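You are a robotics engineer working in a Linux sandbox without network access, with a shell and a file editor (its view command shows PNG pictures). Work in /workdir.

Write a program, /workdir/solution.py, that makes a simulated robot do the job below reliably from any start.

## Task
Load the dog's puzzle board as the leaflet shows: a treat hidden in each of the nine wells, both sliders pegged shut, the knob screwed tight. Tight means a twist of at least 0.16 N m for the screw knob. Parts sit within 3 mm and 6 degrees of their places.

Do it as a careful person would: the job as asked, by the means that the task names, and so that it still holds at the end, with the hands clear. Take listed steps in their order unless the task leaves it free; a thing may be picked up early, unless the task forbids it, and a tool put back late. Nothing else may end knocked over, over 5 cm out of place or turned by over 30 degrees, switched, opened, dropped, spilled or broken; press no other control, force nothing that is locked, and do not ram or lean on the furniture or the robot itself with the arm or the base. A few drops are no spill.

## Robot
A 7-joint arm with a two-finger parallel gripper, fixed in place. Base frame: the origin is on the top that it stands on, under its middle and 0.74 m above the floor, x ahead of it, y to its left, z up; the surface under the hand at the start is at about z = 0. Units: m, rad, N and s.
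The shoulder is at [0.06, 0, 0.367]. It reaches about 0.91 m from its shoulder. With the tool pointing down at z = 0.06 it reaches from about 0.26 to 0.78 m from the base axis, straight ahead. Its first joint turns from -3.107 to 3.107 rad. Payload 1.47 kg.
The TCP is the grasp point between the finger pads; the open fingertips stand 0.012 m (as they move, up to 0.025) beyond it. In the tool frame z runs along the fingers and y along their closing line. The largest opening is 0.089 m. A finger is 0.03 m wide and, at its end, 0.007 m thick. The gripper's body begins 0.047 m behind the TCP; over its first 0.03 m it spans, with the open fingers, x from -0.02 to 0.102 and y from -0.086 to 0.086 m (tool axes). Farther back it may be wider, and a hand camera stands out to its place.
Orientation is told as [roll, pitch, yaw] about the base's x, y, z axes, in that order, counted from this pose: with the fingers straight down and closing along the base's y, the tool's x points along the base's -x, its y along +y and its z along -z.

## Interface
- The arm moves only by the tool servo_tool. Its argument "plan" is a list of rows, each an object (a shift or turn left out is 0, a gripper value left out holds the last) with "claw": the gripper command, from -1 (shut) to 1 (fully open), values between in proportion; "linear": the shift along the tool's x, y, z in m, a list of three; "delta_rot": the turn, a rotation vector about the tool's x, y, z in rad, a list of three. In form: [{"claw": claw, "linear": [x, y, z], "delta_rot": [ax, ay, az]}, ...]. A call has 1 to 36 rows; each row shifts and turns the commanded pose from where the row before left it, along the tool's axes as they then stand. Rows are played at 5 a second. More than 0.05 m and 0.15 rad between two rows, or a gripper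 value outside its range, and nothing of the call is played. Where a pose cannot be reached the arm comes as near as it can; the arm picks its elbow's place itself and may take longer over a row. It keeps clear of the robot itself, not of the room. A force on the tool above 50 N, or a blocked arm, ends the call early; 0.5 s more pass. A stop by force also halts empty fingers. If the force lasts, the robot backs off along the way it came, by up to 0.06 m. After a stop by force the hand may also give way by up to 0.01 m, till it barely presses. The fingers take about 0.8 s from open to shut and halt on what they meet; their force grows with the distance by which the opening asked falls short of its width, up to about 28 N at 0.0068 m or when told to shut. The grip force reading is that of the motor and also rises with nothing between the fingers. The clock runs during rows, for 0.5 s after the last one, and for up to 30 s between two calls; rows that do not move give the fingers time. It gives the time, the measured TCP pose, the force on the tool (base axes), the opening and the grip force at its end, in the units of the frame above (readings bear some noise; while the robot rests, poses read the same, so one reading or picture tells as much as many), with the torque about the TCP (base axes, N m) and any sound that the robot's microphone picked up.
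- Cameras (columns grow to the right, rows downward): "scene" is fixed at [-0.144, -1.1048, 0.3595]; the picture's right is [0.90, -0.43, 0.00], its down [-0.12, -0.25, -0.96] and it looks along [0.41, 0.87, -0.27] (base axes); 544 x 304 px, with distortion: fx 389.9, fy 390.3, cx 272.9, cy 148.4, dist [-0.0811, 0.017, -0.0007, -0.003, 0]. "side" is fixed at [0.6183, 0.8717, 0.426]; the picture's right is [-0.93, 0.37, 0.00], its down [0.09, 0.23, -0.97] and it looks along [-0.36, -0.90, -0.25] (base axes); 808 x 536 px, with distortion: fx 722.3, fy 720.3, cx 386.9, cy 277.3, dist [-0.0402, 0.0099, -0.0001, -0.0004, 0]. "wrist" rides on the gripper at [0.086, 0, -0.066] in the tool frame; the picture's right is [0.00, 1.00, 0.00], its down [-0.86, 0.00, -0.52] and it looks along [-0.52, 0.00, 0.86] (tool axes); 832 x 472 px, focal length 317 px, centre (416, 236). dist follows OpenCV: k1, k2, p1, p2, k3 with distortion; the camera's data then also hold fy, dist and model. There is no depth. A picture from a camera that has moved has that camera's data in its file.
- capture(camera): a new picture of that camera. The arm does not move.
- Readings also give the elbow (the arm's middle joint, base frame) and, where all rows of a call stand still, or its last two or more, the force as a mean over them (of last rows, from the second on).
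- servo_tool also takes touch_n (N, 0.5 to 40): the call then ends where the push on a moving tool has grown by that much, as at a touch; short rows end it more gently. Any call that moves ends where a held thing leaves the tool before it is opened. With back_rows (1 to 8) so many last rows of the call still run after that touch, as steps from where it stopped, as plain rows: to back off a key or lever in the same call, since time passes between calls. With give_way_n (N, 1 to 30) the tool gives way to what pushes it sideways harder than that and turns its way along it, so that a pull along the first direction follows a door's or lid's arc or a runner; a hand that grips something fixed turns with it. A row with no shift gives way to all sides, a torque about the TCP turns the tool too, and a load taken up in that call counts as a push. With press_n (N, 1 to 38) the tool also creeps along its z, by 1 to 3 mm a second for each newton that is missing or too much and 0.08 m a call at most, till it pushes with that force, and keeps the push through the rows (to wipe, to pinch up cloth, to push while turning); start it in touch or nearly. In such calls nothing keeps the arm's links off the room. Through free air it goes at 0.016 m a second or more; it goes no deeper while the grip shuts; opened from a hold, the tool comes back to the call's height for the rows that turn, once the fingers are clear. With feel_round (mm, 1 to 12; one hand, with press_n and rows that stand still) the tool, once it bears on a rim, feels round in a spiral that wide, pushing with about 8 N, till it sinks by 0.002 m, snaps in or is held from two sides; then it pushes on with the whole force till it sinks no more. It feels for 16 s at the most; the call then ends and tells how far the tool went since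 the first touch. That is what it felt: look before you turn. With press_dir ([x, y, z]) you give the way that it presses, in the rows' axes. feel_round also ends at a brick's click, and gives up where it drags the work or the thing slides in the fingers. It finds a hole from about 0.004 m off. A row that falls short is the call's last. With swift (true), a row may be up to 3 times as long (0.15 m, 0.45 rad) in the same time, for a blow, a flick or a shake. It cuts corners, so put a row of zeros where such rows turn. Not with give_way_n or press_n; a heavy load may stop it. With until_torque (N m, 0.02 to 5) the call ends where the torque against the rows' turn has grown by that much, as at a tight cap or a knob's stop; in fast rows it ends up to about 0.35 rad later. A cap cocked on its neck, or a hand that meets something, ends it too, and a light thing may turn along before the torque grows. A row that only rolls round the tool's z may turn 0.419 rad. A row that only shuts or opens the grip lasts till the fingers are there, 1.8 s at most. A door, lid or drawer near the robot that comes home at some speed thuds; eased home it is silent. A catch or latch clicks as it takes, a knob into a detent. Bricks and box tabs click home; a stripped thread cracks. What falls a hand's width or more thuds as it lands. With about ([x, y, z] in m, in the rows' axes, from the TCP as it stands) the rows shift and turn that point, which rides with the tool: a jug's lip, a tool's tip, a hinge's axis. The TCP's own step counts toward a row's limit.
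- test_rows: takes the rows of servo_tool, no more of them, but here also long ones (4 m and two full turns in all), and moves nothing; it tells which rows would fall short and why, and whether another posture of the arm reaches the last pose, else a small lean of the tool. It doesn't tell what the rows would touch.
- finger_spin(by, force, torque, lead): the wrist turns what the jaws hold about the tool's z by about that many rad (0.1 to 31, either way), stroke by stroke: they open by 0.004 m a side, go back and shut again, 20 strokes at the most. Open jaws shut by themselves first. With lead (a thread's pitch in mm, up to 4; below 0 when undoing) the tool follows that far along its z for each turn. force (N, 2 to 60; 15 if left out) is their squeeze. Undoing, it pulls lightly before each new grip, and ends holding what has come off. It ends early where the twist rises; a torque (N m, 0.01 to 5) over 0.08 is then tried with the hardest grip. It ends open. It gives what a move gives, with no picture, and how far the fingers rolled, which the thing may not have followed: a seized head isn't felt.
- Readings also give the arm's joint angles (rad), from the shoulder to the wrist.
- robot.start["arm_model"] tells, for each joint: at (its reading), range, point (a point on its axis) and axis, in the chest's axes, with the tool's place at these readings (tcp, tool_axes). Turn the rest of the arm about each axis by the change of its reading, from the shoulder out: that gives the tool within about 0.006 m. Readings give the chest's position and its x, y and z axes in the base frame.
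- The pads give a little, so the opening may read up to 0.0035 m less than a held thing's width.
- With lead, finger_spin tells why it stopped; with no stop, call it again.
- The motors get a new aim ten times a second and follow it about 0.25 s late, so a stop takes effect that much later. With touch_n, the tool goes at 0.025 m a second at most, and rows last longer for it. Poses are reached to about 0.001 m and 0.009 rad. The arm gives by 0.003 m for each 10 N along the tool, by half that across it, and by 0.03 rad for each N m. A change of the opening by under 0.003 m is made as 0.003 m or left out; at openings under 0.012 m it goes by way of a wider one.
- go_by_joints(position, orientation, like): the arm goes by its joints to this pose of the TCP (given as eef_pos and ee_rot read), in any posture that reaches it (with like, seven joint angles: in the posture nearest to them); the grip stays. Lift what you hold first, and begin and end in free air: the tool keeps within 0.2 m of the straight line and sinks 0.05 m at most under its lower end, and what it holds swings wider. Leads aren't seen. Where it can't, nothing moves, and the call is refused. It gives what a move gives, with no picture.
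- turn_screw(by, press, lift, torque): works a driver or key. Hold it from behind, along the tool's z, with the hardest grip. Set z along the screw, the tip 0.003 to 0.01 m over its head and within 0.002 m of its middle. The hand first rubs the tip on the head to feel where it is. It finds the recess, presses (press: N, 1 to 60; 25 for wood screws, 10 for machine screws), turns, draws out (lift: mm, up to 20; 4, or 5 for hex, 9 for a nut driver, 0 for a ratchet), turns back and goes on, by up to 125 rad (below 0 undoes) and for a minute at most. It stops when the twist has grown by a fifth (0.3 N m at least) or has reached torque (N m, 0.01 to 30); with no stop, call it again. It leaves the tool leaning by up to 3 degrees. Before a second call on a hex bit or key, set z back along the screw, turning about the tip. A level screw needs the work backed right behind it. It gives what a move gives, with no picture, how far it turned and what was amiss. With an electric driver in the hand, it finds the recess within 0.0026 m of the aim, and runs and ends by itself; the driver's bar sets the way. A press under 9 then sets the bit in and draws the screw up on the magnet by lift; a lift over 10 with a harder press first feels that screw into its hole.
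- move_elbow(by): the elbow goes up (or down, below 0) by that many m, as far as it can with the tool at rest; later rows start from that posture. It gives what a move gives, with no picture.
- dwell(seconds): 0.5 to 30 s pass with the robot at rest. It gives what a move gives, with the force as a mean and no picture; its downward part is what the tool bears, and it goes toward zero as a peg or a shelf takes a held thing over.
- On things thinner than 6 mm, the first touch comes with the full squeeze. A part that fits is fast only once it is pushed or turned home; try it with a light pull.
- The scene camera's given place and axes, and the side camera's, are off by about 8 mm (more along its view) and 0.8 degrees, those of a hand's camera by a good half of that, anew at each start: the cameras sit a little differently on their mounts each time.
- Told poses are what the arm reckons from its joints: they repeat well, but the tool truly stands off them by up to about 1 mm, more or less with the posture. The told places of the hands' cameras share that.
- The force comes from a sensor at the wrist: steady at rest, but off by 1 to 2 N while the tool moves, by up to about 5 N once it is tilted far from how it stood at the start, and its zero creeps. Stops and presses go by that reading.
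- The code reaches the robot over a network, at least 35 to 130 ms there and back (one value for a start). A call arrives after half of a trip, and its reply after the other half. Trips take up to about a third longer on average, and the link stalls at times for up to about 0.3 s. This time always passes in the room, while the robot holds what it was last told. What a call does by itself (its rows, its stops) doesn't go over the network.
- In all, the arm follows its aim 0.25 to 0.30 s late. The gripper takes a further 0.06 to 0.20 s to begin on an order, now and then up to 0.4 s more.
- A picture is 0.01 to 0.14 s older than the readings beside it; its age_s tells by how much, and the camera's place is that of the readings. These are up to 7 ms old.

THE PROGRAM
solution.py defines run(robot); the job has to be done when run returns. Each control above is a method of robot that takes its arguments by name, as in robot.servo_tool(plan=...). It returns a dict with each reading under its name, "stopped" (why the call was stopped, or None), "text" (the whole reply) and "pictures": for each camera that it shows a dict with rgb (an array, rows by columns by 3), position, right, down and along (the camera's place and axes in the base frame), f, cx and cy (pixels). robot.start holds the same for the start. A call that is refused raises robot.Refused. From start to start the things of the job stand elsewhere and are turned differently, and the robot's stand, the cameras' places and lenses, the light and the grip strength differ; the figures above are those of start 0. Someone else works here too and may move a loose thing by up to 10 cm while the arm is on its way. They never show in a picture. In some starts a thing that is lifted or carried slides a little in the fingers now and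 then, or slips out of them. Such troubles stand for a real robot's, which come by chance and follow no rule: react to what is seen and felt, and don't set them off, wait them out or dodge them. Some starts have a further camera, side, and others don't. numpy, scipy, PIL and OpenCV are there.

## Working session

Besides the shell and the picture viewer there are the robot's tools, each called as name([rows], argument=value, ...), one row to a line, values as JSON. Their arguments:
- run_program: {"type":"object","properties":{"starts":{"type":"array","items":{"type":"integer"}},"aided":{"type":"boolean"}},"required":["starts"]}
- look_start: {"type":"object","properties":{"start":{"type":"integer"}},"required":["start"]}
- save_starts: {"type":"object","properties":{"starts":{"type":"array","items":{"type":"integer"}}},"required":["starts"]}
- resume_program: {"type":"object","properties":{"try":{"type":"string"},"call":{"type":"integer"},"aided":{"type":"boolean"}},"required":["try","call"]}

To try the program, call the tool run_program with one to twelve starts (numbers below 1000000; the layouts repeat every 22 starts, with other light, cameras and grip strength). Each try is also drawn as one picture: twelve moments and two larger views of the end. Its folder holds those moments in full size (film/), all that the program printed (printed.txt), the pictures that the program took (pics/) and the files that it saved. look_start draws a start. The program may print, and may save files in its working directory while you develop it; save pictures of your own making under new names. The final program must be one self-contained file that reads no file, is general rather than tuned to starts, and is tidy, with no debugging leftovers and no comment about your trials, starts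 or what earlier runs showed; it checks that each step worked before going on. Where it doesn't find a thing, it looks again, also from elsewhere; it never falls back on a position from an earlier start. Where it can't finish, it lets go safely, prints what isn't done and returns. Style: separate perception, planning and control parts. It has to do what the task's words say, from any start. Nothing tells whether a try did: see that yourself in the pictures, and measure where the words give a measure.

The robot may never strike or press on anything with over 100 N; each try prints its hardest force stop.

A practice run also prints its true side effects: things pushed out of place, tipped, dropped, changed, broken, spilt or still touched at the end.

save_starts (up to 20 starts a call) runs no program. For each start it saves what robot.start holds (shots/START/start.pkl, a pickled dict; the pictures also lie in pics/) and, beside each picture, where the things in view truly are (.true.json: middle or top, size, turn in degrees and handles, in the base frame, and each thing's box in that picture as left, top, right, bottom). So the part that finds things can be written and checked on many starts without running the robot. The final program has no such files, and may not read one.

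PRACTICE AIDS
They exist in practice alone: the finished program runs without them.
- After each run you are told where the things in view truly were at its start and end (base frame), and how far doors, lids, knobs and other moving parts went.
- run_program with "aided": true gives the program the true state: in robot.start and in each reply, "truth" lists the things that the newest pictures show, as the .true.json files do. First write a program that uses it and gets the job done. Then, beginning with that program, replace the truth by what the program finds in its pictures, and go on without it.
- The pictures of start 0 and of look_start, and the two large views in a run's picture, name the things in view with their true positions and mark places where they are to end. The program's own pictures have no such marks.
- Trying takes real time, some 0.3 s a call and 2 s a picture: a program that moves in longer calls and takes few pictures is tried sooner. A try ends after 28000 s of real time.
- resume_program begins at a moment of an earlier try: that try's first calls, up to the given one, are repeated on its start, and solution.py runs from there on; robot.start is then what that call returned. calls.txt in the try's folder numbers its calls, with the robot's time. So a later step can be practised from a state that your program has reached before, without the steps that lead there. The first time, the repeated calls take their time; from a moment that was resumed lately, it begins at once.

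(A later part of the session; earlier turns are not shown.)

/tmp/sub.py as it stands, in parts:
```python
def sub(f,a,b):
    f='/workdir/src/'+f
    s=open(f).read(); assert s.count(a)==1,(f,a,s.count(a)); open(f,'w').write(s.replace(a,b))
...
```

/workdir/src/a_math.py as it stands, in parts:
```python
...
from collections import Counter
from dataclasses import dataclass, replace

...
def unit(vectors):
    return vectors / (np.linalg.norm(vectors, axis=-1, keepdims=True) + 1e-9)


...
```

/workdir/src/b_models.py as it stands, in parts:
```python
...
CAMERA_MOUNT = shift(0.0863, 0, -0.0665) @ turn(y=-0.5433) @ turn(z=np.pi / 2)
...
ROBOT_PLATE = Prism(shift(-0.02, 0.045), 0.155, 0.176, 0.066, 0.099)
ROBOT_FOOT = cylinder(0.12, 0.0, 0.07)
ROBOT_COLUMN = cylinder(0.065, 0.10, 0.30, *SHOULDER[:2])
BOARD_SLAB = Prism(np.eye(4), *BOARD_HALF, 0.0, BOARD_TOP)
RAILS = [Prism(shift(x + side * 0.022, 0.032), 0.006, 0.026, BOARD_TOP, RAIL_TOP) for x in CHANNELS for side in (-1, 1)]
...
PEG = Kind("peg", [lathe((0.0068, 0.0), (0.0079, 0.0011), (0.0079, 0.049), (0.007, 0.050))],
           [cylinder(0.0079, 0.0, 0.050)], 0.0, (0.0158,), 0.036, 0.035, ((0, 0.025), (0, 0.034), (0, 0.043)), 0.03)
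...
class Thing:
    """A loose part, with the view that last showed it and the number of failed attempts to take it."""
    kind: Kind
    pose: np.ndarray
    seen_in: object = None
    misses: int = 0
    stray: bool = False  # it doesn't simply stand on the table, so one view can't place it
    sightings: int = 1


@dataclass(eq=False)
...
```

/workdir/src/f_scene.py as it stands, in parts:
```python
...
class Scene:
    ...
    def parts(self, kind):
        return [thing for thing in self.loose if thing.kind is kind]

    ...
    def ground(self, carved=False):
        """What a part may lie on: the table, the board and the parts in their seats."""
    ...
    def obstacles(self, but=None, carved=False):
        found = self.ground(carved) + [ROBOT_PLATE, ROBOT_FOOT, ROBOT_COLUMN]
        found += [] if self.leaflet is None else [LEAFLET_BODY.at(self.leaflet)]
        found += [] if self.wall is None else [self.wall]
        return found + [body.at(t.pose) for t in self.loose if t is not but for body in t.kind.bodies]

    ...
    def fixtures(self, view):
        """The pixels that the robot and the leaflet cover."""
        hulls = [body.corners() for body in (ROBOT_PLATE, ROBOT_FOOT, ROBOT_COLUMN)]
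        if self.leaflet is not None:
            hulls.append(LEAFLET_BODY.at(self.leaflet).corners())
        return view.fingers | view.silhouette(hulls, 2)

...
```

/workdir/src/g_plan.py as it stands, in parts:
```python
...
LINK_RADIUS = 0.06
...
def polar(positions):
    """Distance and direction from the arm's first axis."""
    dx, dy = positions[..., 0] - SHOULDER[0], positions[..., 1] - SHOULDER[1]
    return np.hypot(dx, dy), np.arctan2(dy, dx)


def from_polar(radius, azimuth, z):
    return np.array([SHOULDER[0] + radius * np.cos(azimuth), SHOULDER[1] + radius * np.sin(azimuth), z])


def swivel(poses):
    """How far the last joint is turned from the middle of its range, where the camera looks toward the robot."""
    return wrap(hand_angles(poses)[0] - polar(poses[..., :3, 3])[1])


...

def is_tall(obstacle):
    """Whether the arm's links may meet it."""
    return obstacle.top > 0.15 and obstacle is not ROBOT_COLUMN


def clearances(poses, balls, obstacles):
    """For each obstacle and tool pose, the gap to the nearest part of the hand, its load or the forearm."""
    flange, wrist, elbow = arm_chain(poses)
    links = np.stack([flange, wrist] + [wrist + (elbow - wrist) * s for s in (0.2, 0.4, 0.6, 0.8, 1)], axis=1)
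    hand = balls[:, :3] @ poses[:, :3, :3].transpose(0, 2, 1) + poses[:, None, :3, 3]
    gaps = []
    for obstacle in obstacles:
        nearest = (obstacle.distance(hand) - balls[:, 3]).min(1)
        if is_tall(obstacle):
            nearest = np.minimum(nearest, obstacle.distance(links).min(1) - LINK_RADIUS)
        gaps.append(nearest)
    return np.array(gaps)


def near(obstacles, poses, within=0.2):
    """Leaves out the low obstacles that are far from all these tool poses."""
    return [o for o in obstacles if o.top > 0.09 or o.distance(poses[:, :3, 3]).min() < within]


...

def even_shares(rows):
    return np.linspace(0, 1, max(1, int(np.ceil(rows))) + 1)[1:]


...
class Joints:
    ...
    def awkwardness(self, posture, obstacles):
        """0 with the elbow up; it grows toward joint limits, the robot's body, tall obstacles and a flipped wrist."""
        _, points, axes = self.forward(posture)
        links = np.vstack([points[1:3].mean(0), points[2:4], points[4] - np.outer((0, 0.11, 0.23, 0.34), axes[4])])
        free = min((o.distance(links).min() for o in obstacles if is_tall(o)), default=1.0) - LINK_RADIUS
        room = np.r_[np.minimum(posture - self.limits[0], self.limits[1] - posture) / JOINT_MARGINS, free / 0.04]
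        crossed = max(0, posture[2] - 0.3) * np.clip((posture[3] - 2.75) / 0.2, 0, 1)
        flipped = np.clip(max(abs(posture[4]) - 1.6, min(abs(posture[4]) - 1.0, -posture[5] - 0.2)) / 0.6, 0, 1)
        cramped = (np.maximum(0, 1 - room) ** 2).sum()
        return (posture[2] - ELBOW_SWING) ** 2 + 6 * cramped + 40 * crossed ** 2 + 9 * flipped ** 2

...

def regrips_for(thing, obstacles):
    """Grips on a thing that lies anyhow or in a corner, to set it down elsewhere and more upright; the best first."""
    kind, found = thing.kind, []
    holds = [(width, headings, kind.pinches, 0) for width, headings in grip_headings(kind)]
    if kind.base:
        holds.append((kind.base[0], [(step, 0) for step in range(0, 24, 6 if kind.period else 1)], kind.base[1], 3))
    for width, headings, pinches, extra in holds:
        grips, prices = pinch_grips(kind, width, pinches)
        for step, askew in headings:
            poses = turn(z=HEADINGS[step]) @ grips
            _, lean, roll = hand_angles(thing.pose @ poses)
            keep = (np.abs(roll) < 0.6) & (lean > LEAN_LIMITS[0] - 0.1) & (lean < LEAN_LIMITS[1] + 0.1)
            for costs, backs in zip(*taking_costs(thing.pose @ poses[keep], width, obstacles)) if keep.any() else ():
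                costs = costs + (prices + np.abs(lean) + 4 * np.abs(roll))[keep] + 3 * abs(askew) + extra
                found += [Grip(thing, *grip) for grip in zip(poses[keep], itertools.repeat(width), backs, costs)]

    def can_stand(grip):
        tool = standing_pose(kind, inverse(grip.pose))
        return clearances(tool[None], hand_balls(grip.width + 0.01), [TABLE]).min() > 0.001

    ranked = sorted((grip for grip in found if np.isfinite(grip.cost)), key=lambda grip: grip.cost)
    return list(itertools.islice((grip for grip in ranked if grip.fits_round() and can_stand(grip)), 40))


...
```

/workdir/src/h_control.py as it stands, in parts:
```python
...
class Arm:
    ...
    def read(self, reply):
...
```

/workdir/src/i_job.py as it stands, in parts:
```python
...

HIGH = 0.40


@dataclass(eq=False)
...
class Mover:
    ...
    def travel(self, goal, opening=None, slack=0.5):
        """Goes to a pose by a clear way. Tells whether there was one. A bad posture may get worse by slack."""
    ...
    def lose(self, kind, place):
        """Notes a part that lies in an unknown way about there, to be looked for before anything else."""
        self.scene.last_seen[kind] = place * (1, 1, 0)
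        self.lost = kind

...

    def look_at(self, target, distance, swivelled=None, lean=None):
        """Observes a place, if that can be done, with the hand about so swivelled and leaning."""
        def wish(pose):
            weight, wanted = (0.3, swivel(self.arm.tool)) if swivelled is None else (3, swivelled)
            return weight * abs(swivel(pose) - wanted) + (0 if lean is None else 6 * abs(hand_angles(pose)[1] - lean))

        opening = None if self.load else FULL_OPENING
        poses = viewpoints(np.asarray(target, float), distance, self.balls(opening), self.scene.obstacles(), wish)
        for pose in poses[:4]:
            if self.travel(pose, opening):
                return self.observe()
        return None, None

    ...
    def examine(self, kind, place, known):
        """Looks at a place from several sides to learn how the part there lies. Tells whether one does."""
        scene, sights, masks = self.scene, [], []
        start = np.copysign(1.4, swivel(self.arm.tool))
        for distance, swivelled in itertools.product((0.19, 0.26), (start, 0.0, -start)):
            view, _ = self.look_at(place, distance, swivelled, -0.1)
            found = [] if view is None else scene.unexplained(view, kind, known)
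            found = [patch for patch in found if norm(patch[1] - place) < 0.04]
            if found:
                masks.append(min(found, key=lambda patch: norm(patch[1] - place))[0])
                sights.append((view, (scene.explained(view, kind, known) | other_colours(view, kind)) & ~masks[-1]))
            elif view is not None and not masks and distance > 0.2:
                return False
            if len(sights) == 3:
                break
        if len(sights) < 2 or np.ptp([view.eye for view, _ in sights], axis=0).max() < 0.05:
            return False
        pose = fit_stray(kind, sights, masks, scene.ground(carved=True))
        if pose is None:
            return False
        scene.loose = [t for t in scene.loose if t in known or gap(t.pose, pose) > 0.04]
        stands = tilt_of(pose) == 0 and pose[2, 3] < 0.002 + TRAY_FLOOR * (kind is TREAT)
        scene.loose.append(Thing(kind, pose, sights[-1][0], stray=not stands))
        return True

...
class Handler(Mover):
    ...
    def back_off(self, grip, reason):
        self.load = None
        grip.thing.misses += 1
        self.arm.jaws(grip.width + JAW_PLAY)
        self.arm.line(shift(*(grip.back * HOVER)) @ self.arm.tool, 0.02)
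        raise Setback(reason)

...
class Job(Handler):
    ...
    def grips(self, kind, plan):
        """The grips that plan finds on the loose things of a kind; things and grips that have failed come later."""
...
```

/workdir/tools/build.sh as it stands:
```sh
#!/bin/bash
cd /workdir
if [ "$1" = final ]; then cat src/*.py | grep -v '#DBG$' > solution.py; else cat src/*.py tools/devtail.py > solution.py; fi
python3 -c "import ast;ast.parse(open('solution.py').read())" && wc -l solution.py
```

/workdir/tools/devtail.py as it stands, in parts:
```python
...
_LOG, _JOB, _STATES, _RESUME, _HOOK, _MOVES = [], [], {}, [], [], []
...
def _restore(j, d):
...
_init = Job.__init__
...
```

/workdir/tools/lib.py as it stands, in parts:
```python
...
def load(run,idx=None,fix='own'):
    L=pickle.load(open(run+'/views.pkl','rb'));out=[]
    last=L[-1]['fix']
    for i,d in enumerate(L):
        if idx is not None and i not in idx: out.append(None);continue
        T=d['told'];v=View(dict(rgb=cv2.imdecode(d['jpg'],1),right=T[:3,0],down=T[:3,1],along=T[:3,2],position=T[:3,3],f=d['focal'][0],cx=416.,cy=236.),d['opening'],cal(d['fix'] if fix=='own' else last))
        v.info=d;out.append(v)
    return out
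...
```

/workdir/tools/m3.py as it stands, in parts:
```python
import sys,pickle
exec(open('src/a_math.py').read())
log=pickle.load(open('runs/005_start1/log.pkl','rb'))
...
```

```bash
cd /workdir; cat > /tmp/p3.py <<'E'
exec(open('/tmp/sub.py').read())
f='i_job.py'
sub(f, '''    def look_at(self, target, distance, swivelled=None, lean=None):
        """Observes a place, if that can be done, with the hand about so swivelled and leaning."""
''', '''    def look_at(self, target, distance, swivelled=None, lean=None, suits=lambda pose: True):
        """Observes a place, if that can be done from a pose that suits, with the hand about so swivelled and leaning."""
''')
sub(f, "        for pose in poses[:4]:\n            if self.travel(pose, opening):", "        for pose in list(filter(suits, poses))[:4]:\n            if self.travel(pose, opening):")
sub(f, '''        start = np.copysign(1.4, swivel(self.arm.tool))
        for distance, swivelled in itertools.product((0.19, 0.26), (start, 0.0, -start)):
            view, _ = self.look_at(place, distance, swivelled, -0.1)
''', '''
        def from_new_side(pose):
            ray = unit((pose @ CAMERA_MOUNT)[:3, 3] - place)
            return all(ray @ unit(view.eye - place) < np.cos(PARALLAX) for view, _ in sights)

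        for aim, distance, swivelled in close_looks(place, np.copysign(1.4, swivel(self.arm.tool))):
            view, _ = self.look_at(aim, distance, swivelled, -0.1, from_new_side)
''')
sub(f, "        if len(sights) < 2 or np.ptp([view.eye for view, _ in sights], axis=0).max() < 0.05:\n", "        if len(sights) < 2:\n")
sub(f, "HIGH = 0.40\n", "HIGH = 0.40\nPARALLAX = 0.25  # the least angle between two views that place a part together\n")
sub('g_plan.py', '''def even_shares(rows):''', '''def close_looks(place, first_swivel):
    """Aims, distances and swivels for seeing a place from several sides. The last ones serve at the end of the reach."""
    radius, azimuth = polar(place)
    looks = [(place, distance, swivelled) for distance in (0.19, 0.26) for swivelled in (first_swivel, 0.0, -first_swivel)]
    return looks + [(from_polar(radius - short, azimuth + aside / radius, place[2]), 0.21, 0.0)
                    for short in (0.03, 0.1) for aside in (0.07, -0.07)]


def even_shares(rows):''')
E
python3 /tmp/p3.py; tools/build.sh
```

```text
2663 solution.py
```

run_program(starts=[2009,2010,2000], aided=true)

```text
start 2009: the program ran to its end; ended at 946 s after 585 calls; force stops 0; side effects: none; picture: runs/041_start2009/film.png
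truly, at the start (base frame, m): puzzle board middle [0.349, -0.311, 0.031], turned -4.0 degrees; liver treat middle [0.007, -0.45, 0.012], turned -25.0 degrees; liver treat middle [0.051, -0.46, 0.012], turned -8.0 degrees; liver treat middle [0.096, -0.471, 0.012], turned -14.0 degrees; liver treat middle [0.017, -0.405, 0.012], turned -20.0 degrees; liver treat middle [0.062, -0.416, 0.012], turned -3.0 degrees; liver treat middle [0.107, -0.427, 0.012], turned -9.0 degrees; liver treat middle [0.028, -0.36, 0.012], turned -15.0 degrees; liver treat middle [0.073, -0.371, 0.012], turned -21.0 degrees; liver treat middle [0.118, -0.382, 0.012], turned -4.0 degrees; cover cup middle [0.575, -0.1, 0.024], turned 83.0 degrees; cover cup middle [0.644, -0.063, 0.024], turned 104.0 degrees; cover cup middle [0.724, -0.117, 0.024], turned 121.0 degrees; bone block middle [0.605, -0.269, 0.013], turned 0.0 degrees; bone block middle [0.69, -0.282, 0.013], turned -7.0 degrees; slider lid middle [0.577, -0.449, 0.016], turned -6.0 degrees
truly, at the end (base frame, m): puzzle board middle [0.349, -0.31, 0.031], turned -4.0 degrees; liver treat middle [0.388, -0.381, 0.018], turned 42.0 degrees; liver treat middle [0.225, -0.27, 0.016], turned 89.0 degrees; liver treat middle [0.299, -0.376, 0.018], turned 26.0 degrees; liver treat middle [0.476, -0.29, 0.016], turned 84.0 degrees; liver treat middle [0.312, -0.311, 0.026], turned 41.0 degrees; liver treat middle [0.384, -0.317, 0.026], turned 41.0 degrees; liver treat middle [0.29, -0.241, 0.029], turned 26.0 degrees; liver treat middle [0.417, -0.25, 0.029], turned 55.0 degrees; liver treat middle [0.354, -0.244, 0.029], turned 56.0 degrees; cover cup middle [0.353, -0.244, 0.05], turned 54.0 degrees; cover cup middle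 [0.418, -0.249, 0.05], turned 76.0 degrees; cover cup middle [0.289, -0.24, 0.05], turned 79.0 degrees; bone block middle [0.299, -0.375, 0.042], turned -4.0 degrees; bone block middle [0.389, -0.382, 0.042], turned -4.0 degrees; slider lid middle [0.476, -0.288, 0.043], turned -94.0 degrees
[585 p76] Done: the board is loaded.
real 1081 cpu 48

start 2010: the program ran to its end; ended at 1009 s after 660 calls; force stops 0; side effects: none; picture: runs/041_start2010/film.png
truly, at the start (base frame, m): puzzle board middle [0.238, -0.169, 0.031], turned -89.0 degrees; liver treat middle [0.169, 0.223, 0.012], turned -107.0 degrees; liver treat middle [0.164, 0.177, 0.012], turned -90.0 degrees; liver treat middle [0.159, 0.131, 0.012], turned -96.0 degrees; liver treat middle [0.215, 0.218, 0.012], turned -102.0 degrees; liver treat middle [0.21, 0.172, 0.012], turned -85.0 degrees; liver treat middle [0.205, 0.126, 0.012], turned -91.0 degrees; liver treat middle [0.26, 0.213, 0.012], turned -97.0 degrees; liver treat middle [0.255, 0.167, 0.012], turned -103.0 degrees; liver treat middle [0.251, 0.122, 0.012], turned -86.0 degrees; cover cup middle [0.431, -0.38, 0.024], turned 2.0 degrees; cover cup middle [0.433, -0.448, 0.024], turned -34.0 degrees; cover cup middle [0.397, -0.55, 0.024], turned 17.0 degrees; bone block middle [0.276, -0.409, 0.013], turned -103.0 degrees; bone block middle [0.27, -0.513, 0.013], turned -98.0 degrees; slider lid middle [0.093, -0.377, 0.016], turned -57.0 degrees
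truly, at the end (base frame, m): puzzle board middle [0.234, -0.168, 0.031], turned -89.0 degrees; liver treat middle [0.3, -0.104, 0.029], turned 165.0 degrees; liver treat middle [0.301, -0.168, 0.029], turned -120.0 degrees; liver treat middle [0.301, -0.232, 0.029], turned -120.0 degrees; liver treat middle [0.228, -0.131, 0.026], turned 136.0 degrees; liver treat middle [0.166, -0.125, 0.018], turned -133.0 degrees; liver treat middle [0.166, -0.215, 0.018], turned -150.0 degrees; liver treat middle [0.262, -0.042, 0.016], turned 166.0 degrees; liver treat middle [0.231, -0.205, 0.026], turned 134.0 degrees; liver treat middle [0.265, -0.293, 0.016], turned -180.0 degrees; cover cup middle [0.3, -0.167, 0.05], turned 24.0 degrees; cover cup middle [0.3, -0.231, 0.05], turned -49.0 degrees; cover cup middle [0.299, -0.103, 0.05], turned 43.0 degrees; bone block middle [0.165, -0.124, 0.042], turned -90.0 degrees; bone block middle [0.167, -0.214, 0.042], turned -89.0 degrees; slider lid middle [0.267, -0.294, 0.043], turned 1.0 degrees
[97 p18] Setback: the treat lies otherwise than it seemed.
[362 p56] Setback: the knob didn't get tight.
[440 p57] Setback: the knob didn't get tight.
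[485 p58] Setback: the knob didn't get tight.
[527 p59] Setback: the knob didn't get tight.
[630 p74] Setback: the jaws didn't close on the cup.
[637 p76] Setback: the cup wasn't seen where it had been.
[660 p80] Done: the board is loaded.
real 1194 cpu 55

start 2000: the program ran to its end; ended at 1010 s after 668 calls; force stops 0; side effects: none; picture: runs/041_start2000/film.png
truly, at the start (base frame, m): puzzle board middle [0.248, 0.07, 0.031], turned -89.0 degrees; liver treat middle [0.197, 0.415, 0.012], turned -115.0 degrees; liver treat middle [0.186, 0.37, 0.012], turned -98.0 degrees; liver treat middle [0.242, 0.404, 0.012], turned -110.0 degrees; liver treat middle [0.231, 0.359, 0.012], turned -93.0 degrees; liver treat middle [0.22, 0.314, 0.012], turned -99.0 degrees; liver treat middle [0.287, 0.392, 0.012], turned -105.0 degrees; liver treat middle [0.276, 0.348, 0.012], turned -111.0 degrees; liver treat middle [0.264, 0.303, 0.012], turned -94.0 degrees; cover cup middle [0.345, -0.187, 0.024], turned -22.0 degrees; cover cup middle [0.355, -0.26, 0.024], turned 0.0 degrees; cover cup middle [0.351, -0.362, 0.024], turned -4.0 degrees; bone block middle [0.283, -0.15, 0.013], turned -88.0 degrees; bone block middle [0.263, -0.257, 0.013], turned -90.0 degrees; slider lid middle [0.122, -0.187, 0.016], turned -84.0 degrees; locking peg middle [0.288, -0.328, 0.025], turned 7.0 degrees
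truly, at the end (base frame, m): puzzle board middle [0.247, 0.068, 0.031], turned -89.0 degrees; liver treat middle [0.275, 0.195, 0.016], turned -89.0 degrees; liver treat middle [0.313, 0.07, 0.029], turned -149.0 degrees; liver treat middle [0.313, 0.134, 0.029], turned -163.0 degrees; liver treat middle [0.179, 0.023, 0.018], turned -166.0 degrees; liver treat middle [0.178, 0.112, 0.018], turned -131.0 degrees; liver treat middle [0.315, 0.006, 0.029], turned 166.0 degrees; cover cup middle [0.314, 0.005, 0.05], turned 6.0 degrees; cover cup middle [0.313, 0.07, 0.05], turned 57.0 degrees; cover cup middle [0.312, 0.134, 0.05], turned 79.0 degrees; bone block middle [0.178, 0.112, 0.042], turned -90.0 degrees; bone block middle [0.18, 0.022, 0.042], turned -89.0 degrees; slider lid middle [0.28, -0.057, 0.043], turned 1.0 degrees; locking peg middle [0.247, -0.058, 0.036], turned 36.0 degrees; slider lid middle [0.277, 0.195, 0.043], turned 1.0 degrees; locking peg middle [0.242, 0.195, 0.036], turned 137.0 degrees
[152 p27] Setback: the treat lies otherwise than it seemed.
[403 p55] Setback: the knob didn't get tight.
[506 p56] Setback: the knob didn't get tight.
[668 p76] Done: the board is loaded.
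real 1189 cpu 62
```

```bash
cd /workdir; grep -E "stroke|tighten|Setback|thread|aim" runs/041_start2010/log.txt | sed -n '/tighten/,$p' | cut -c1-230 | head -60
```

```text
[339 p55] tighten
[342 p56]   aim [ 0.236 -0.167 -0.   ] -89.11 swivel 0.78 [-0.536, -0.185, -0.305, 3.053, -0.208, 0.267, -0.651]
[349 p56]   stroke [-0.362  0.234 -0.06 ] [-0.262  0.534 -0.16 ] 0.515 [-2.6  1.8  6.1] [-0.1, 0.06, 0.0] [-0.435, 0.002, -0.339, 3.042, -0.005, 0.096, -0.264] stopped in row 12: the force on the tool changed b
[355 p56]   stroke [-0.162 -0.066  0.64 ] [-0.162  0.034  0.64 ] 0.242 [-1.2  0.9  2.6] [-0.06, -0.04, -0.03] [-0.436, -0.002, -0.339, 3.033, -0.007, 0.12, -0.548] stopped in row 7: the force on the tool changed by
[360 p56]   stroke [ 0.138  0.034 -0.66 ] [-0.162  0.134 -1.06 ] 1.299 [-4.4  2.5 13.7] [-0.01, 0.11, -0.01] [-0.387, 0.009, -0.367, 3.042, 0.073, 0.087, 0.457] stopped in row 27: the force on the tool changed b
[362 p56] Setback: the knob didn't get tight.
[363 p56] tighten
[367 p57]   aim [ 0.236 -0.167 -0.   ] -89.15 swivel 0.79 [-0.649, -0.176, -0.161, 3.051, -0.101, 0.267, -0.724]
[376 p57]   stroke [-0.282  0.114  0.42 ] [0.118 0.514 0.12 ] 1.574 [-2.4 -0.4  3.3] [-0.12, 0.04, 0.02] [-0.569, 0.0, -0.204, 3.04, -0.01, 0.101, 0.796] None
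[383 p57]   stroke [0.418 0.114 0.12 ] [ 0.318 -0.086 -0.28 ] 1.574 [-3.1 -0.4  6.1] [-0.03, 0.18, 0.01] [-0.529, 0.003, -0.239, 3.039, 0.024, 0.098, 0.771] None
[390 p57]   stroke [ 0.618  0.014 -0.18 ] [ 0.318 -0.186 -0.48 ] 1.568 [ 1.4  1.1 -0.3] [-0.01, -0.08, 0.0] [-0.49, 0.005, -0.276, 3.033, 0.026, 0.11, 0.761] None
[395 p57]   stroke [0.018 0.114 0.12 ] [ 0.218  0.314 -0.28 ] 1.566 [-0.6  0.7  1.3] [-0.07, -0.03, 0.0] [-0.49, 0.003, -0.274, 3.039, 0.035, 0.101, 0.754] None
[400 p57]   stroke [-0.082  0.114  0.12 ] [ 0.118  0.414 -0.48 ] 1.446 [ 2.   1.1 -0.4] [-0.07, -0.1, -0.01] [-0.478, 0.003, -0.29, 3.04, 0.021, 0.099, 0.641] stopped in row 29: the force on the tool changed b
[405 p57]   stroke [-0.182  0.214 -0.68 ] [-0.182  0.114 -1.08 ] 1.579 [ 0.7 -0.4 -0.2] [-0.14, -0.04, 0.04] [-0.431, 0.007, -0.323, 3.04, 0.077, 0.091, 0.731] None
[412 p57]   stroke [ 0.118 -0.086  0.12 ] [-0.182 -0.286 -0.28 ] 1.574 [-2.2  0.1  3.8] [-0.15, 0.04, 0.01] [-0.431, 0.003, -0.328, 3.037, 0.068, 0.106, 0.73] None
[417 p57]   stroke [-0.182  0.014  0.62 ] [-0.282 -0.086  0.02 ] 1.567 [ 1.6  1.4 -0.3] [-0.08, -0.02, -0.02] [-0.459, 0.0, -0.304, 3.04, 0.059, 0.099, 0.733] None
[422 p57]   stroke [ 0.018  0.114 -0.18 ] [-0.282  0.214 -0.68 ] 1.567 [-4.2  3.1  5.2] [-0.12, -0.08, 0.04] [-0.429, 0.005, -0.339, 3.037, 0.024, 0.105, 0.764] None
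[427 p57]   stroke [-0.282  0.414  0.22 ] [-0.482  0.014 -0.58 ] 1.569 [-4.4  1.2  4.4] [-0.11, 0.04, 0.04] [-0.417, 0.005, -0.347, 3.039, 0.035, 0.101, 0.756] None
[433 p57]   stroke [-0.182  0.314  0.12 ] [-0.182  0.214  0.12 ] 0.139 [-2.1  1.7  5.5] [-0.15, 0.1, -0.01] [-0.421, 0.0, -0.342, 3.039, 0.056, 0.106, -0.691] stopped in row 5: the force on the tool changed by
[438 p57]   stroke [-0.182  0.614 -0.28 ] [-0.282  0.314 -0.48 ] 0.637 [ 1.3  2.5 -0.4] [-0.15, -0.13, 0.01] [-0.417, 0.003, -0.347, 3.042, 0.035, 0.096, -0.176] stopped in row 14: the force on the tool changed b
[440 p57] Setback: the knob didn't get tight.
[440 p57] tighten
[444 p58]   aim [ 0.235 -0.167  0.   ] -89.33 swivel 0.79 [-0.613, -0.173, -0.209, 3.051, -0.141, 0.264, -0.702]
[451 p58]   stroke [ 0.454  0.216 -0.554] [ 0.354  0.216 -0.954] 1.571 [ 1.3  1.  -0.4] [-0.09, -0.05, 0.04] [-0.485, 0.007, -0.286, 3.042, -0.002, 0.093, 0.785] None
[456 p58]   stroke [-0.046  0.216 -0.854] [-0.146  0.716 -1.454] 1.571 [ 2.1 -1.8 -3.8] [-0.12, -0.12, 0.04] [-0.449, 0.007, -0.316, 3.044, 0.031, 0.089, 0.766] None
[461 p58]   stroke [0.054 0.116 0.346] [-0.246 -0.284  0.046] 1.576 [ 0.8 -0.2 -0.2] [-0.03, -0.2, -0.02] [-0.459, 0.0, -0.318, 3.04, 0.005, 0.103, 0.777] None
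[466 p58]   stroke [0.254 0.216 0.346] [0.254 0.016 0.246] 0.286 [-0.1  1.1  2.2] [-0.06, 0.01, -0.03] [-0.443, 0.0, -0.328, 3.037, 0.014, 0.112, -0.515] stopped in row 7: the force on the tool changed by
[473 p58]   stroke [ 0.254  0.416 -0.054] [-0.546 -0.384 -0.354] 1.571 [-3.2 -0.5  6.5] [-0.06, 0.16, 0.0] [-0.422, 0.003, -0.34, 3.039, 0.065, 0.105, 0.731] None
[478 p58]   stroke [0.254 0.116 0.246] [-0.146 -0.484 -0.154] 1.291 [-0.3  0.5  0.8] [-0.04, -0.1, -0.03] [-0.424, 0.002, -0.354, 3.037, -0.01, 0.108, 0.515] stopped in row 27: the force on the tool changed b
[483 p58]   stroke [-0.546  0.316  0.346] [-0.546  0.316  0.346] 0.168 [-2.7  1.4  5.8] [0.02, 0.12, 0.0] [-0.412, -0.003, -0.358, 3.04, 0.04, 0.108, -0.654] stopped in row 5: the force on the tool changed by
[485 p58] Setback: the knob didn't get tight.
[485 p58] tighten
[489 p59]   aim [ 0.235 -0.166 -0.   ] -89.33 swivel 0.78 [-0.618, -0.185, -0.208, 3.06, -0.147, 0.265, -0.691]
[497 p59]   stroke [-0.729 -0.124 -0.104] [-0.129  0.876 -0.404] 1.564 [-0.1  2.2  2.3] [-0.06, 0.03, 0.03] [-0.517, 0.0, -0.246, 3.044, 0.056, 0.103, 0.735] None
[504 p59]   stroke [ 0.071 -0.124  0.196] [-0.029 -0.624 -0.104] 1.039 [-0.2  0.7 -0.5] [-0.01, -0.06, 0.01] [-0.501, 0.0, -0.272, 3.042, 0.023, 0.103, 0.23] stopped in row 22: the force on the tool changed b
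[509 p59]   stroke [ 0.071 -0.024  0.096] [-0.329 -0.424 -0.304] 1.573 [ 0.1 -1.6 -0.7] [-0.09, -0.14, -0.01] [-0.49, 0.002, -0.293, 3.046, -0.024, 0.091, 0.799] None
[514 p59]   stroke [ 0.471 -0.124 -0.404] [-0.329 -0.424 -0.704] 1.569 [-2.6 -3.5  0.7] [-0.12, 0.09, 0.04] [-0.461, 0.003, -0.314, 3.044, 0.017, 0.094, 0.771] None
[520 p59]   stroke [ 0.071 -0.124  0.096] [-0.429 -0.524 -0.204] 1.155 [-2.7  0.5  5.8] [-0.12, 0.14, 0.01] [-0.456, 0.0, -0.314, 3.049, 0.045, 0.087, 0.33] stopped in row 24: the force on the tool changed b
[525 p59]   stroke [ 0.871  0.276 -0.304] [-0.329 -0.824 -0.704] 1.004 [-1.2  0.3  5.8] [-0.07, 0.06, 0.02] [-0.443, 0.003, -0.325, 3.044, 0.04, 0.094, 0.192] stopped in row 21: the force on the tool changed b
[527 p59] Setback: the knob didn't get tight.
[527 p59] tighten
[532 p60]   aim [ 0.233 -0.166 -0.   ] -89.43 swivel 0.78 [-0.604, -0.183, -0.22, 3.058, -0.148, 0.264, -0.688]
[540 p60]   stroke [-0.103  0.132  0.079] [-0.003  0.432 -0.321] 1.563 [1.6 4.1 3. ] [0.06, 0.02, -0.01] [-0.553, -0.003, -0.232, 3.051, -0.028, 0.093, 0.799] None
[547 p60]   stroke [ 0.597 -0.268 -0.121] [ 0.497 -0.368 -0.221] 0.31 [-2.9  0.3  9. ] [-0.06, 0.29, -0.12] [-0.506, -0.002, -0.258, 3.049, 0.07, 0.089, -0.531] stopped in row 7: the torque grew by the amount as
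[553 p60]   stroke [-0.403  0.132  0.779] [-0.303  0.132  0.779] 0.014 [0.8 1.  0.2] [-0.01, 0.08, 0.02] [-0.52, -0.012, -0.272, 3.053, -0.035, 0.098, -0.754] stopped in row 3: the torque grew by the amount as
[566 p63]   aim [ 0.232 -0.167 -0.   ] -89.46 swivel 0.86 [-0.534, -0.171, -0.232, 3.093, -0.538, 0.494, -0.26]
[582 p66]   aim [ 0.233 -0.166  0.   ] -89.39 swivel -0.44 [-0.918, -0.023, -0.218, 2.936, 0.148, 0.367, 0.284]
[598 p69]   aim [ 0.232 -0.167 -0.   ] -89.41 swivel -0.1 [-0.503, -0.054, 0.093, 2.859, 0.037, 0.483, 0.061]
[615 p72]   aim [ 0.233 -0.166  0.   ] -89.41 swivel 0.09 [-0.62, 0.031, 0.016, 2.752, -0.024, 0.504, -0.068]
[630 p74] Setback: the jaws didn't close on the cup.
[637 p76] Setback: the cup wasn't seen where it had been.
[648 p78]   aim [ 0.233 -0.166  0.   ] -89.42 swivel -0.27 [-0.625, 0.066, -0.131, 2.752, 0.031, 0.319, 0.246]
```

```bash
cd /workdir; cat > dev.py <<'E'
def _my_init(self, robot):
    _init(self, robot); _JOB.append(self)
    S = _pickle.load(open('/workdir/runs/041_start2009/states.pkl', 'rb'))
    d = next(d for d in S.values() if len(d['filled']) == 11 and len(d['shut']) == 2)
    _restore(self, d)
    peg = min(self.scene.parts(PEG), key=lambda t: t.pose[0, 3])
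    self.scene.loose.remove(peg)
    self.lose(PEG, peg.pose[:3, 3])
Job.__init__ = _my_init
SEATS_END = 13
_next = Job.next_step
def _next_step(self):
    if len(self.scene.filled) >= SEATS_END:
        self.misplaced = []
        return (self.ease_posture,)
    return _next(self)
Job.next_step = _next_step
E
tools/build.sh
```

```text
2663 solution.py
```

resume_program(try="040_start2009", call=240, aided=true)

```text
start 2009: the program ran to its end; ended at 530 s after 141 calls; force stops 0; side effects: none; picture: runs/042_start2009/film.png
truly, at the start (base frame, m): puzzle board middle [0.349, -0.311, 0.031], turned -4.0 degrees; liver treat middle [0.007, -0.45, 0.012], turned -25.0 degrees; liver treat middle [0.051, -0.46, 0.012], turned -8.0 degrees; liver treat middle [0.096, -0.471, 0.012], turned -14.0 degrees; liver treat middle [0.017, -0.405, 0.012], turned -20.0 degrees; liver treat middle [0.062, -0.416, 0.012], turned -3.0 degrees; liver treat middle [0.107, -0.427, 0.012], turned -9.0 degrees; liver treat middle [0.028, -0.36, 0.012], turned -15.0 degrees; liver treat middle [0.073, -0.371, 0.012], turned -21.0 degrees; liver treat middle [0.118, -0.382, 0.012], turned -4.0 degrees; cover cup middle [0.575, -0.1, 0.024], turned 83.0 degrees; cover cup middle [0.644, -0.063, 0.024], turned 104.0 degrees; cover cup middle [0.724, -0.117, 0.024], turned 121.0 degrees; bone block middle [0.605, -0.269, 0.013], turned 0.0 degrees; bone block middle [0.69, -0.282, 0.013], turned -7.0 degrees; slider lid middle [0.577, -0.449, 0.016], turned -6.0 degrees
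truly, at the end (base frame, m): puzzle board middle [0.349, -0.311, 0.031], turned -4.0 degrees; liver treat middle [0.389, -0.382, 0.018], turned 42.0 degrees; liver treat middle [0.226, -0.271, 0.016], turned 85.0 degrees; liver treat middle [0.302, -0.375, 0.018], turned 25.0 degrees; liver treat middle [0.477, -0.29, 0.016], turned 87.0 degrees; liver treat middle [0.314, -0.313, 0.026], turned 41.0 degrees; liver treat middle [0.385, -0.316, 0.026], turned 40.0 degrees; liver treat middle [0.29, -0.24, 0.029], turned 25.0 degrees; liver treat middle [0.418, -0.249, 0.029], turned 56.0 degrees; liver treat middle [0.355, -0.245, 0.029], turned 56.0 degrees; cover cup middle [0.575, -0.1, 0.024], turned 83.0 degrees; cover cup middle [0.644, -0.063, 0.024], turned 104.0 degrees; cover cup middle [0.724, -0.117, 0.024], turned 121.0 degrees; bone block middle [0.605, -0.269, 0.013], turned 0.0 degrees; bone block middle [0.69, -0.282, 0.013], turned -7.0 degrees; slider lid middle [0.476, -0.296, 0.043], turned -94.0 degrees
[20 p4] Setback: the fingers met something at the peg.
[27 p5] Setback: the fingers met something at the peg.
[34 p6] Setback: the fingers met something at the peg.
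[41 p7] Setback: the fingers met something at the peg.
[48 p8] Setback: the fingers met something at the peg.
[55 p9] Setback: the fingers met something at the peg.
[62 p10] Setback: the fingers met something at the peg.
[69 p11] Setback: the fingers met something at the peg.
[141 p21] Not done: peg, peg, bar, knob, block, block, cup, cup, cup, tightening the knob, the last look.
ARM PRESSED  of base, trunk or arm so far: 38 N
stops so far: 
real 234 cpu 60
```

```bash
cd /workdir; cut -c1-220 runs/042_start2009/log.txt; cat tools/tr.sh; tools/tr.sh 042_start2009 12 28 330
```

```text
[0 p-1] fill ('peg', -0.126)
[13 p3]    stray peg [ 0.697 -0.435  0.007] tilt 90 [1.   0.93]
[13 p3] fill ('peg', -0.126)
[16 p4]   take [ 0.697 -0.435  0.007] off 0.0 0 swivel/lean -0.22 1.05 [-0.314, 1.363, -0.276, 1.262, 0.546, -0.473, -0.028]
[20 p4] Setback: the fingers met something at the peg.
[20 p4] fill ('peg', -0.126)
[23 p5]   take [ 0.697 -0.435  0.007] off 0.0 0 swivel/lean -0.22 1.05 [-0.323, 1.358, -0.269, 1.267, 0.524, -0.475, -0.016]
[27 p5] Setback: the fingers met something at the peg.
[27 p5] fill ('peg', -0.126)
[30 p6]   take [ 0.697 -0.435  0.007] off 0.0 0 swivel/lean -0.22 1.05 [-0.316, 1.354, -0.276, 1.272, 0.527, -0.468, -0.01]
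[34 p6] Setback: the fingers met something at the peg.
[34 p6] fill ('peg', -0.126)
[37 p7]   take [ 0.697 -0.435  0.007] off 0.0 0 swivel/lean -0.22 1.05 [-0.316, 1.36, -0.281, 1.265, 0.524, -0.466, -0.002]
[41 p7] Setback: the fingers met something at the peg.
[41 p7] fill ('peg', -0.126)
[44 p8]   take [ 0.697 -0.435  0.007] off 0.0 0 swivel/lean -0.22 1.05 [-0.305, 1.363, -0.298, 1.264, 0.531, -0.457, 0.002]
[48 p8] Setback: the fingers met something at the peg.
[48 p8] fill ('peg', -0.126)
[51 p9]   take [ 0.697 -0.435  0.007] off 0.0 0 swivel/lean -0.22 1.05 [-0.309, 1.358, -0.295, 1.272, 0.517, -0.463, 0.01]
[55 p9] Setback: the fingers met something at the peg.
[55 p9] fill ('peg', -0.126)
[58 p10]   take [ 0.697 -0.435  0.007] off 0.0 0 swivel/lean -0.23 1.05 [-0.297, 1.363, -0.312, 1.267, 0.536, -0.452, 0.016]
[62 p10] Setback: the fingers met something at the peg.
[62 p10] fill ('peg', -0.126)
[65 p11]   take [ 0.697 -0.435  0.007] off 0.0 0 swivel/lean -0.22 1.05 [-0.305, 1.36, -0.304, 1.271, 0.508, -0.457, 0.026]
[69 p11] Setback: the fingers met something at the peg.
[69 p11] fill ('peg', -0.126)
[72 p12]   take [ 0.697 -0.435  0.007] off 0.0 0 swivel/lean -0.22 1.05 [-0.307, 1.356, -0.302, 1.279, 0.499, -0.459, 0.035]
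[76 p12] Setback: the fingers met something at the peg.
[76 p12] fill ('peg', -0.126)
[79 p13]   take [ 0.697 -0.435  0.007] off 0.0 0 swivel/lean -0.22 1.05 [-0.307, 1.358, -0.304, 1.276, 0.496, -0.461, 0.04]
[83 p13] Setback: the fingers met something at the peg.
[83 p13] fill ('peg', -0.126)
[86 p14]   take [ 0.697 -0.435  0.007] off 0.0 0 swivel/lean -0.22 1.05 [-0.297, 1.365, -0.318, 1.271, 0.511, -0.457, 0.044]
[90 p14] Setback: the fingers met something at the peg.
[90 p14] fill ('peg', -0.126)
[93 p15]   take [ 0.697 -0.435  0.007] off 0.0 0 swivel/lean -0.22 1.05 [-0.295, 1.367, -0.323, 1.269, 0.508, -0.456, 0.051]
[97 p15] Setback: the fingers met something at the peg.
[97 p15] fill ('peg', -0.126)
[100 p16]   take [ 0.697 -0.435  0.007] off 0.0 0 swivel/lean -0.22 1.05 [-0.298, 1.36, -0.316, 1.281, 0.496, -0.461, 0.058]
[104 p16] Setback: the fingers met something at the peg.
[105 p16] fill ('peg', -0.126)
[108 p17]   take [ 0.697 -0.435  0.007] off 0.0 0 swivel/lean -0.22 1.05 [-0.38, 1.356, -0.136, 1.222, 0.637, -0.492, -0.25]
[111 p17]   gripped 0.0157 23.3 [-0.213  0.797  0.609]
[116 p17] Setback: the peg slipped out of the fingers.
[123 p17] fill ('peg', -0.126)
[128 p18]    seat peg [ 0.  0.  0. -0.] [0. 0.]
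[128 p18]    seat peg [ 0.  0.  0. -0.] [0. 0.]
[138 p21]    stray peg [ 0.36  -0.528  0.008] tilt 90 [1.   0.89]
[141 p21] Not done: peg, peg, bar, knob, block, block, cup, cup, cup, tightening the knob, the last look.
#!/bin/bash
# tr.sh run from to [width]
awk -v a=$2 -v b=$3 '{n=$1; if ($1=="###") n=substr($2,2); if (n+0>=a && n+0<=b) print}' /workdir/runs/$1/trace.txt | sed -e 's/ | grip_force: [0-9.]*//; s/eef_pos/p/; s/contact_force/F/; s/wrist_torque/T/; s/joint angles/J/; s/; the commanded.*//; s/servo_tool //; s/ | mean force: [^|]*|/ |/; s/clock: [0-9.]* | //; s/ | stops so far[^|]*//; s/ee_rot/r/; s/opening/o/; s/, /,/g; s/the force on the tool changed by as much as was asked/touch/' | cut -c1-${4:-330}
12 {'plan': 5,'claw': 1.0} -> p: [0.6323,-0.4729,0.1218] | r: [-0.005,0.398,2.353] | F: [-0.2,0.2,-0.6] | T: [-0.06,-0.05,0.0] | o: 0.0889 | J: [-0.459,0.993,-0.304,1.328,0.398,0.473,-0.112]
13 capture {'camera': 'wrist'} -> pic 3 None
### [13 p3]    stray peg [ 0.697 -0.435  0.007] tilt 90 [1.   0.93]
### [13 p3] fill ('peg',-0.126)
14 test_rows {'plan': 10} -> every row is in reach
15 {'plan': 10,'claw': -0.33} -> p: [0.7049,-0.4431,0.0747] | r: [0.004,1.056,2.32] | F: [-0.4,0.0,-1.2] | T: [-0.12,-0.15,0.04] | o: 0.0297 | J: [-0.314,1.363,-0.276,1.262,0.546,-0.473,-0.028]
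16 capture {'camera': 'wrist'} -> pic 4 None
### [16 p4]   take [ 0.697 -0.435  0.007] off 0.0 0 swivel/lean -0.22 1.05 [-0.314,1.363,-0.276,1.262,0.546,-0.473,-0.028]
17 {'plan': 3} -> p: [0.7054,-0.4432,0.0511] | r: [0.002,1.043,2.319] | F: [-1.0,-0.3,-0.7] | T: [-0.06,-0.15,0.11] | o: 0.0297 | J: [-0.316,1.433,-0.286,1.192,0.559,-0.456,-0.019]
18 {'plan': 9,'touch_n': 6} -> p: [0.7095,-0.4448,0.0404] | r: [-0.009,1.068,2.314] | F: [-0.3,0.3,-0.9] | T: [-0.11,-0.13,0.01] | o: 0.0297 | J: [-0.319,1.504,-0.304,1.108,0.569,-0.463,-0.007] | the forearm leant on something,up to 37 N | hardest press of base,trunk or arm so far: 37 N
19 {'plan': 1,'claw': -0.33} -> p: [0.7095,-0.4451,0.0405] | r: [-0.009,1.068,2.314] | F: [-0.5,0.2,-1.2] | T: [-0.14,-0.18,0.03] | o: 0.0297 | J: [-0.321,1.504,-0.302,1.108,0.567,-0.463,-0.007] | the forearm leant on something,up to 38 N | hardest press of base,trunk or arm so far: 38 N
20 {'plan': 4} -> p: [0.7068,-0.4444,0.0389] | r: [-0.003,1.061,2.316] | F: [-0.4,0.0,-1.3] | T: [-0.14,-0.16,0.05] | o: 0.0297 | J: [-0.321,1.496,-0.298,1.126,0.564,-0.466,-0.009] | the forearm leant on something,up to 37 N | hardest press of base,trunk or arm so far: 38 N| stopped in row 2: the arm was blocked
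### [20 p4] Setback: the fingers met something at the peg.
### [20 p4] fill ('peg',-0.126)
21 test_rows {'plan': 6} -> every row is in reach
22 {'plan': 6,'claw': -0.33} -> p: [0.7046,-0.4438,0.0748] | r: [-0.007,1.054,2.312] | F: [-0.2,0.3,-1.5] | T: [-0.17,-0.17,-0.02] | o: 0.0297 | J: [-0.323,1.358,-0.269,1.267,0.524,-0.475,-0.016] | hardest press of base,trunk or arm so far: 38 N
23 capture {'camera': 'wrist'} -> pic 5 None
### [23 p5]   take [ 0.697 -0.435  0.007] off 0.0 0 swivel/lean -0.22 1.05 [-0.323,1.358,-0.269,1.267,0.524,-0.475,-0.016]
24 {'plan': 3} -> p: [0.7051,-0.4423,0.0507] | r: [-0.006,1.053,2.314] | F: [-0.2,0.0,-1.4] | T: [-0.13,-0.15,0.02] | o: 0.0297 | J: [-0.319,1.436,-0.283,1.196,0.543,-0.471,-0.007] | hardest press of base,trunk or arm so far: 38 N
25 {'plan': 9,'touch_n': 6} -> p: [0.7083,-0.4444,0.0386] | r: [0.005,1.063,2.327] | F: [-0.6,0.0,-1.6] | T: [-0.15,-0.21,0.06] | o: 0.0297 | J: [-0.311,1.506,-0.318,1.112,0.576,-0.456,-0.002] | the forearm leant on something,up to 33 N | hardest press of base,trunk or arm so far: 38 N
26 {'plan': 1,'claw': -0.33} -> p: [0.7083,-0.4446,0.0386] | r: [0.007,1.063,2.326] | F: [-0.6,0.1,-1.5] | T: [-0.16,-0.2,0.04] | o: 0.0297 | J: [-0.311,1.506,-0.318,1.112,0.576,-0.456,-0.002] | the forearm leant on something,up to 33 N | hardest press of base,trunk or arm so far: 38 N
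27 {'plan': 4} -> p: [0.7046,-0.4438,0.0727] | r: [0.012,1.049,2.33] | F: [-0.4,0.3,-1.5] | T: [-0.16,-0.17,0.02] | o: 0.0297 | J: [-0.312,1.365,-0.286,1.262,0.536,-0.463,-0.016] | the forearm leant on something,up to 32 N | hardest press of base,trunk or arm so far: 38 N
### [27 p5] Setback: the fingers met something at the peg.
### [27 p5] fill ('peg',-0.126)
28 test_rows {'plan': 5} -> every row is in reach
```

View /workdir/runs/042_start2009/film.png

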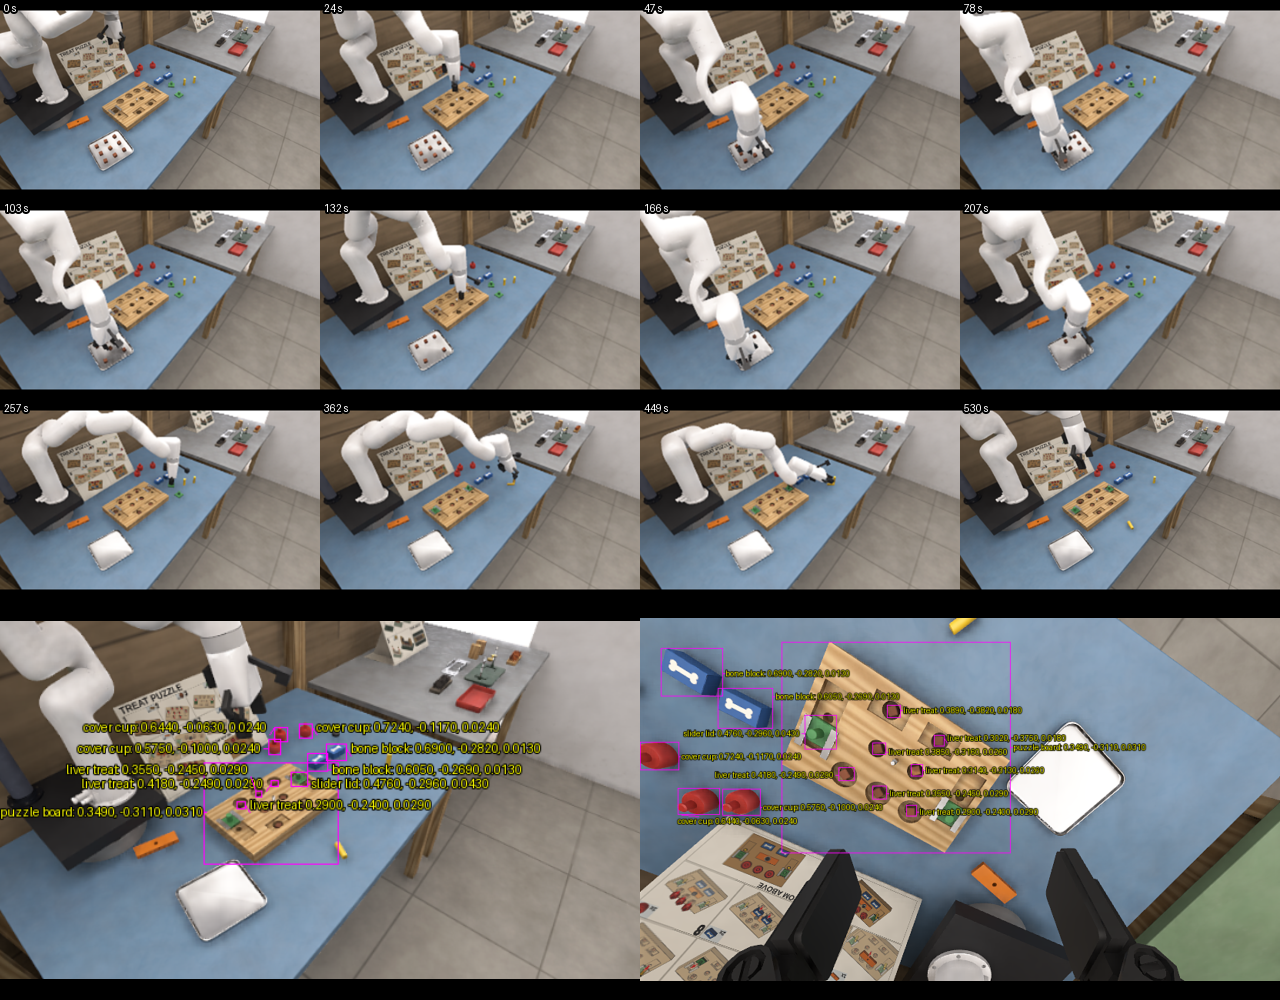

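```bash
cd /workdir; cat > /tmp/p4.py <<'E'
exec(open('/tmp/sub.py').read())
f='g_plan.py'
sub(f, '''def is_tall(obstacle):
    """Whether the arm's links may meet it."""
    return obstacle.top > 0.15 and obstacle is not ROBOT_COLUMN
''', '''def may_meet(obstacle, links):
    """Whether the arm's links, given as points, have to mind an obstacle. The arm keeps off the robot by itself."""
    own = any(obstacle is body for body in ROBOT_BODY)
    return not own and obstacle.top > min(0.15, links[..., 2].min() - LINK_RADIUS - 0.04)
''')
sub(f, "        if is_tall(obstacle):\n", "        if may_meet(obstacle, links):\n")
sub(f, "for o in obstacles if is_tall(o)), default=1.0)", "for o in obstacles if may_meet(o, links)), default=1.0)")
sub(f, "def near(obstacles, poses, within=0.2):", "def near(obstacles, poses):")
sub(f, '''    return [o for o in obstacles if o.top > 0.09 or o.distance(poses[:, :3, 3]).min() < within]''',
 '''    within = 0.2 if poses[:, 2, 2].max() < -0.75 else 0.45
    return [o for o in obstacles if o.top > 0.09 or o.distance(poses[:, :3, 3]).min() < within]''')
sub(f, '''"""Leaves out the low obstacles that are far from all these tool poses."""''', '''"""Leaves out the low obstacles that are far from all these tool poses and, where they lean far, from the wrist."""''')
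sub('b_models.py', "BOARD_SLAB = ", "ROBOT_BODY = [ROBOT_PLATE, ROBOT_FOOT, ROBOT_COLUMN]\nBOARD_SLAB = ")
sub('f_scene.py', "self.ground(carved) + [ROBOT_PLATE, ROBOT_FOOT, ROBOT_COLUMN]", "self.ground(carved) + ROBOT_BODY")
sub('f_scene.py', "for body in (ROBOT_PLATE, ROBOT_FOOT, ROBOT_COLUMN)]", "for body in ROBOT_BODY]")
E
python3 /tmp/p4.py; grep -n "is_tall\|near(" src/*.py; sed -n '/def awkwardness/,/return/p' src/g_plan.py
```

```text
src/g_plan.py:105:def near(obstacles, poses):
src/g_plan.py:113:    gaps = clearances(poses, balls, near(obstacles, poses))
    def awkwardness(self, posture, obstacles):
        """0 with the elbow up; it grows toward joint limits, the robot's body, tall obstacles and a flipped wrist."""
        _, points, axes = self.forward(posture)
        links = np.vstack([points[1:3].mean(0), points[2:4], points[4] - np.outer((0, 0.11, 0.23, 0.34), axes[4])])
        free = min((o.distance(links).min() for o in obstacles if may_meet(o, links)), default=1.0) - LINK_RADIUS
        room = np.r_[np.minimum(posture - self.limits[0], self.limits[1] - posture) / JOINT_MARGINS, free / 0.04]
        crossed = max(0, posture[2] - 0.3) * np.clip((posture[3] - 2.75) / 0.2, 0, 1)
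        flipped = np.clip(max(abs(posture[4]) - 1.6, min(abs(posture[4]) - 1.0, -posture[5] - 0.2)) / 0.6, 0, 1)
        cramped = (np.maximum(0, 1 - room) ** 2).sum()
        return (posture[2] - ELBOW_SWING) ** 2 + 6 * cramped + 40 * crossed ** 2 + 9 * flipped ** 2
```

```bash
cd /workdir; cat > /tmp/p5.py <<'E'
exec(open('/tmp/sub.py').read())
sub('a_math.py', "from dataclasses import dataclass, replace", "from dataclasses import dataclass, field, replace")
sub('b_models.py', "    sightings: int = 1\n", "    sightings: int = 1\n    failed: list = field(default_factory=list)  # the grips that didn't get it, as poses in its frame\n")
f='g_plan.py'
sub(f, '''def regrips_for(thing, obstacles):''', '''def repeats(thing, grips):
    """For each grip, how many of those that have failed on a thing were turned to within 0.2 rad of it."""
    return sum((grips[:, :3, :3] * failed[:3, :3]).sum((1, 2)) > 1 + 2 * np.cos(0.2) for failed in thing.failed)


def regrips_for(thing, obstacles):''')
sub(f, "                costs = costs + (prices + np.abs(lean) + 4 * np.abs(roll))[keep] + 3 * abs(askew) + extra\n",
       "                costs = costs + (prices + np.abs(lean) + 4 * np.abs(roll) + 3 * repeats(thing, poses))[keep]\n"
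       "                costs += 3 * abs(askew) + extra\n")
sub('i_job.py', "        grip.thing.misses += 1\n        self.arm.jaws", "        grip.thing.misses += 1\n        grip.thing.failed.append(grip.pose)\n        self.arm.jaws")
E
python3 /tmp/p5.py; tools/build.sh
```

```text
2674 solution.py
```

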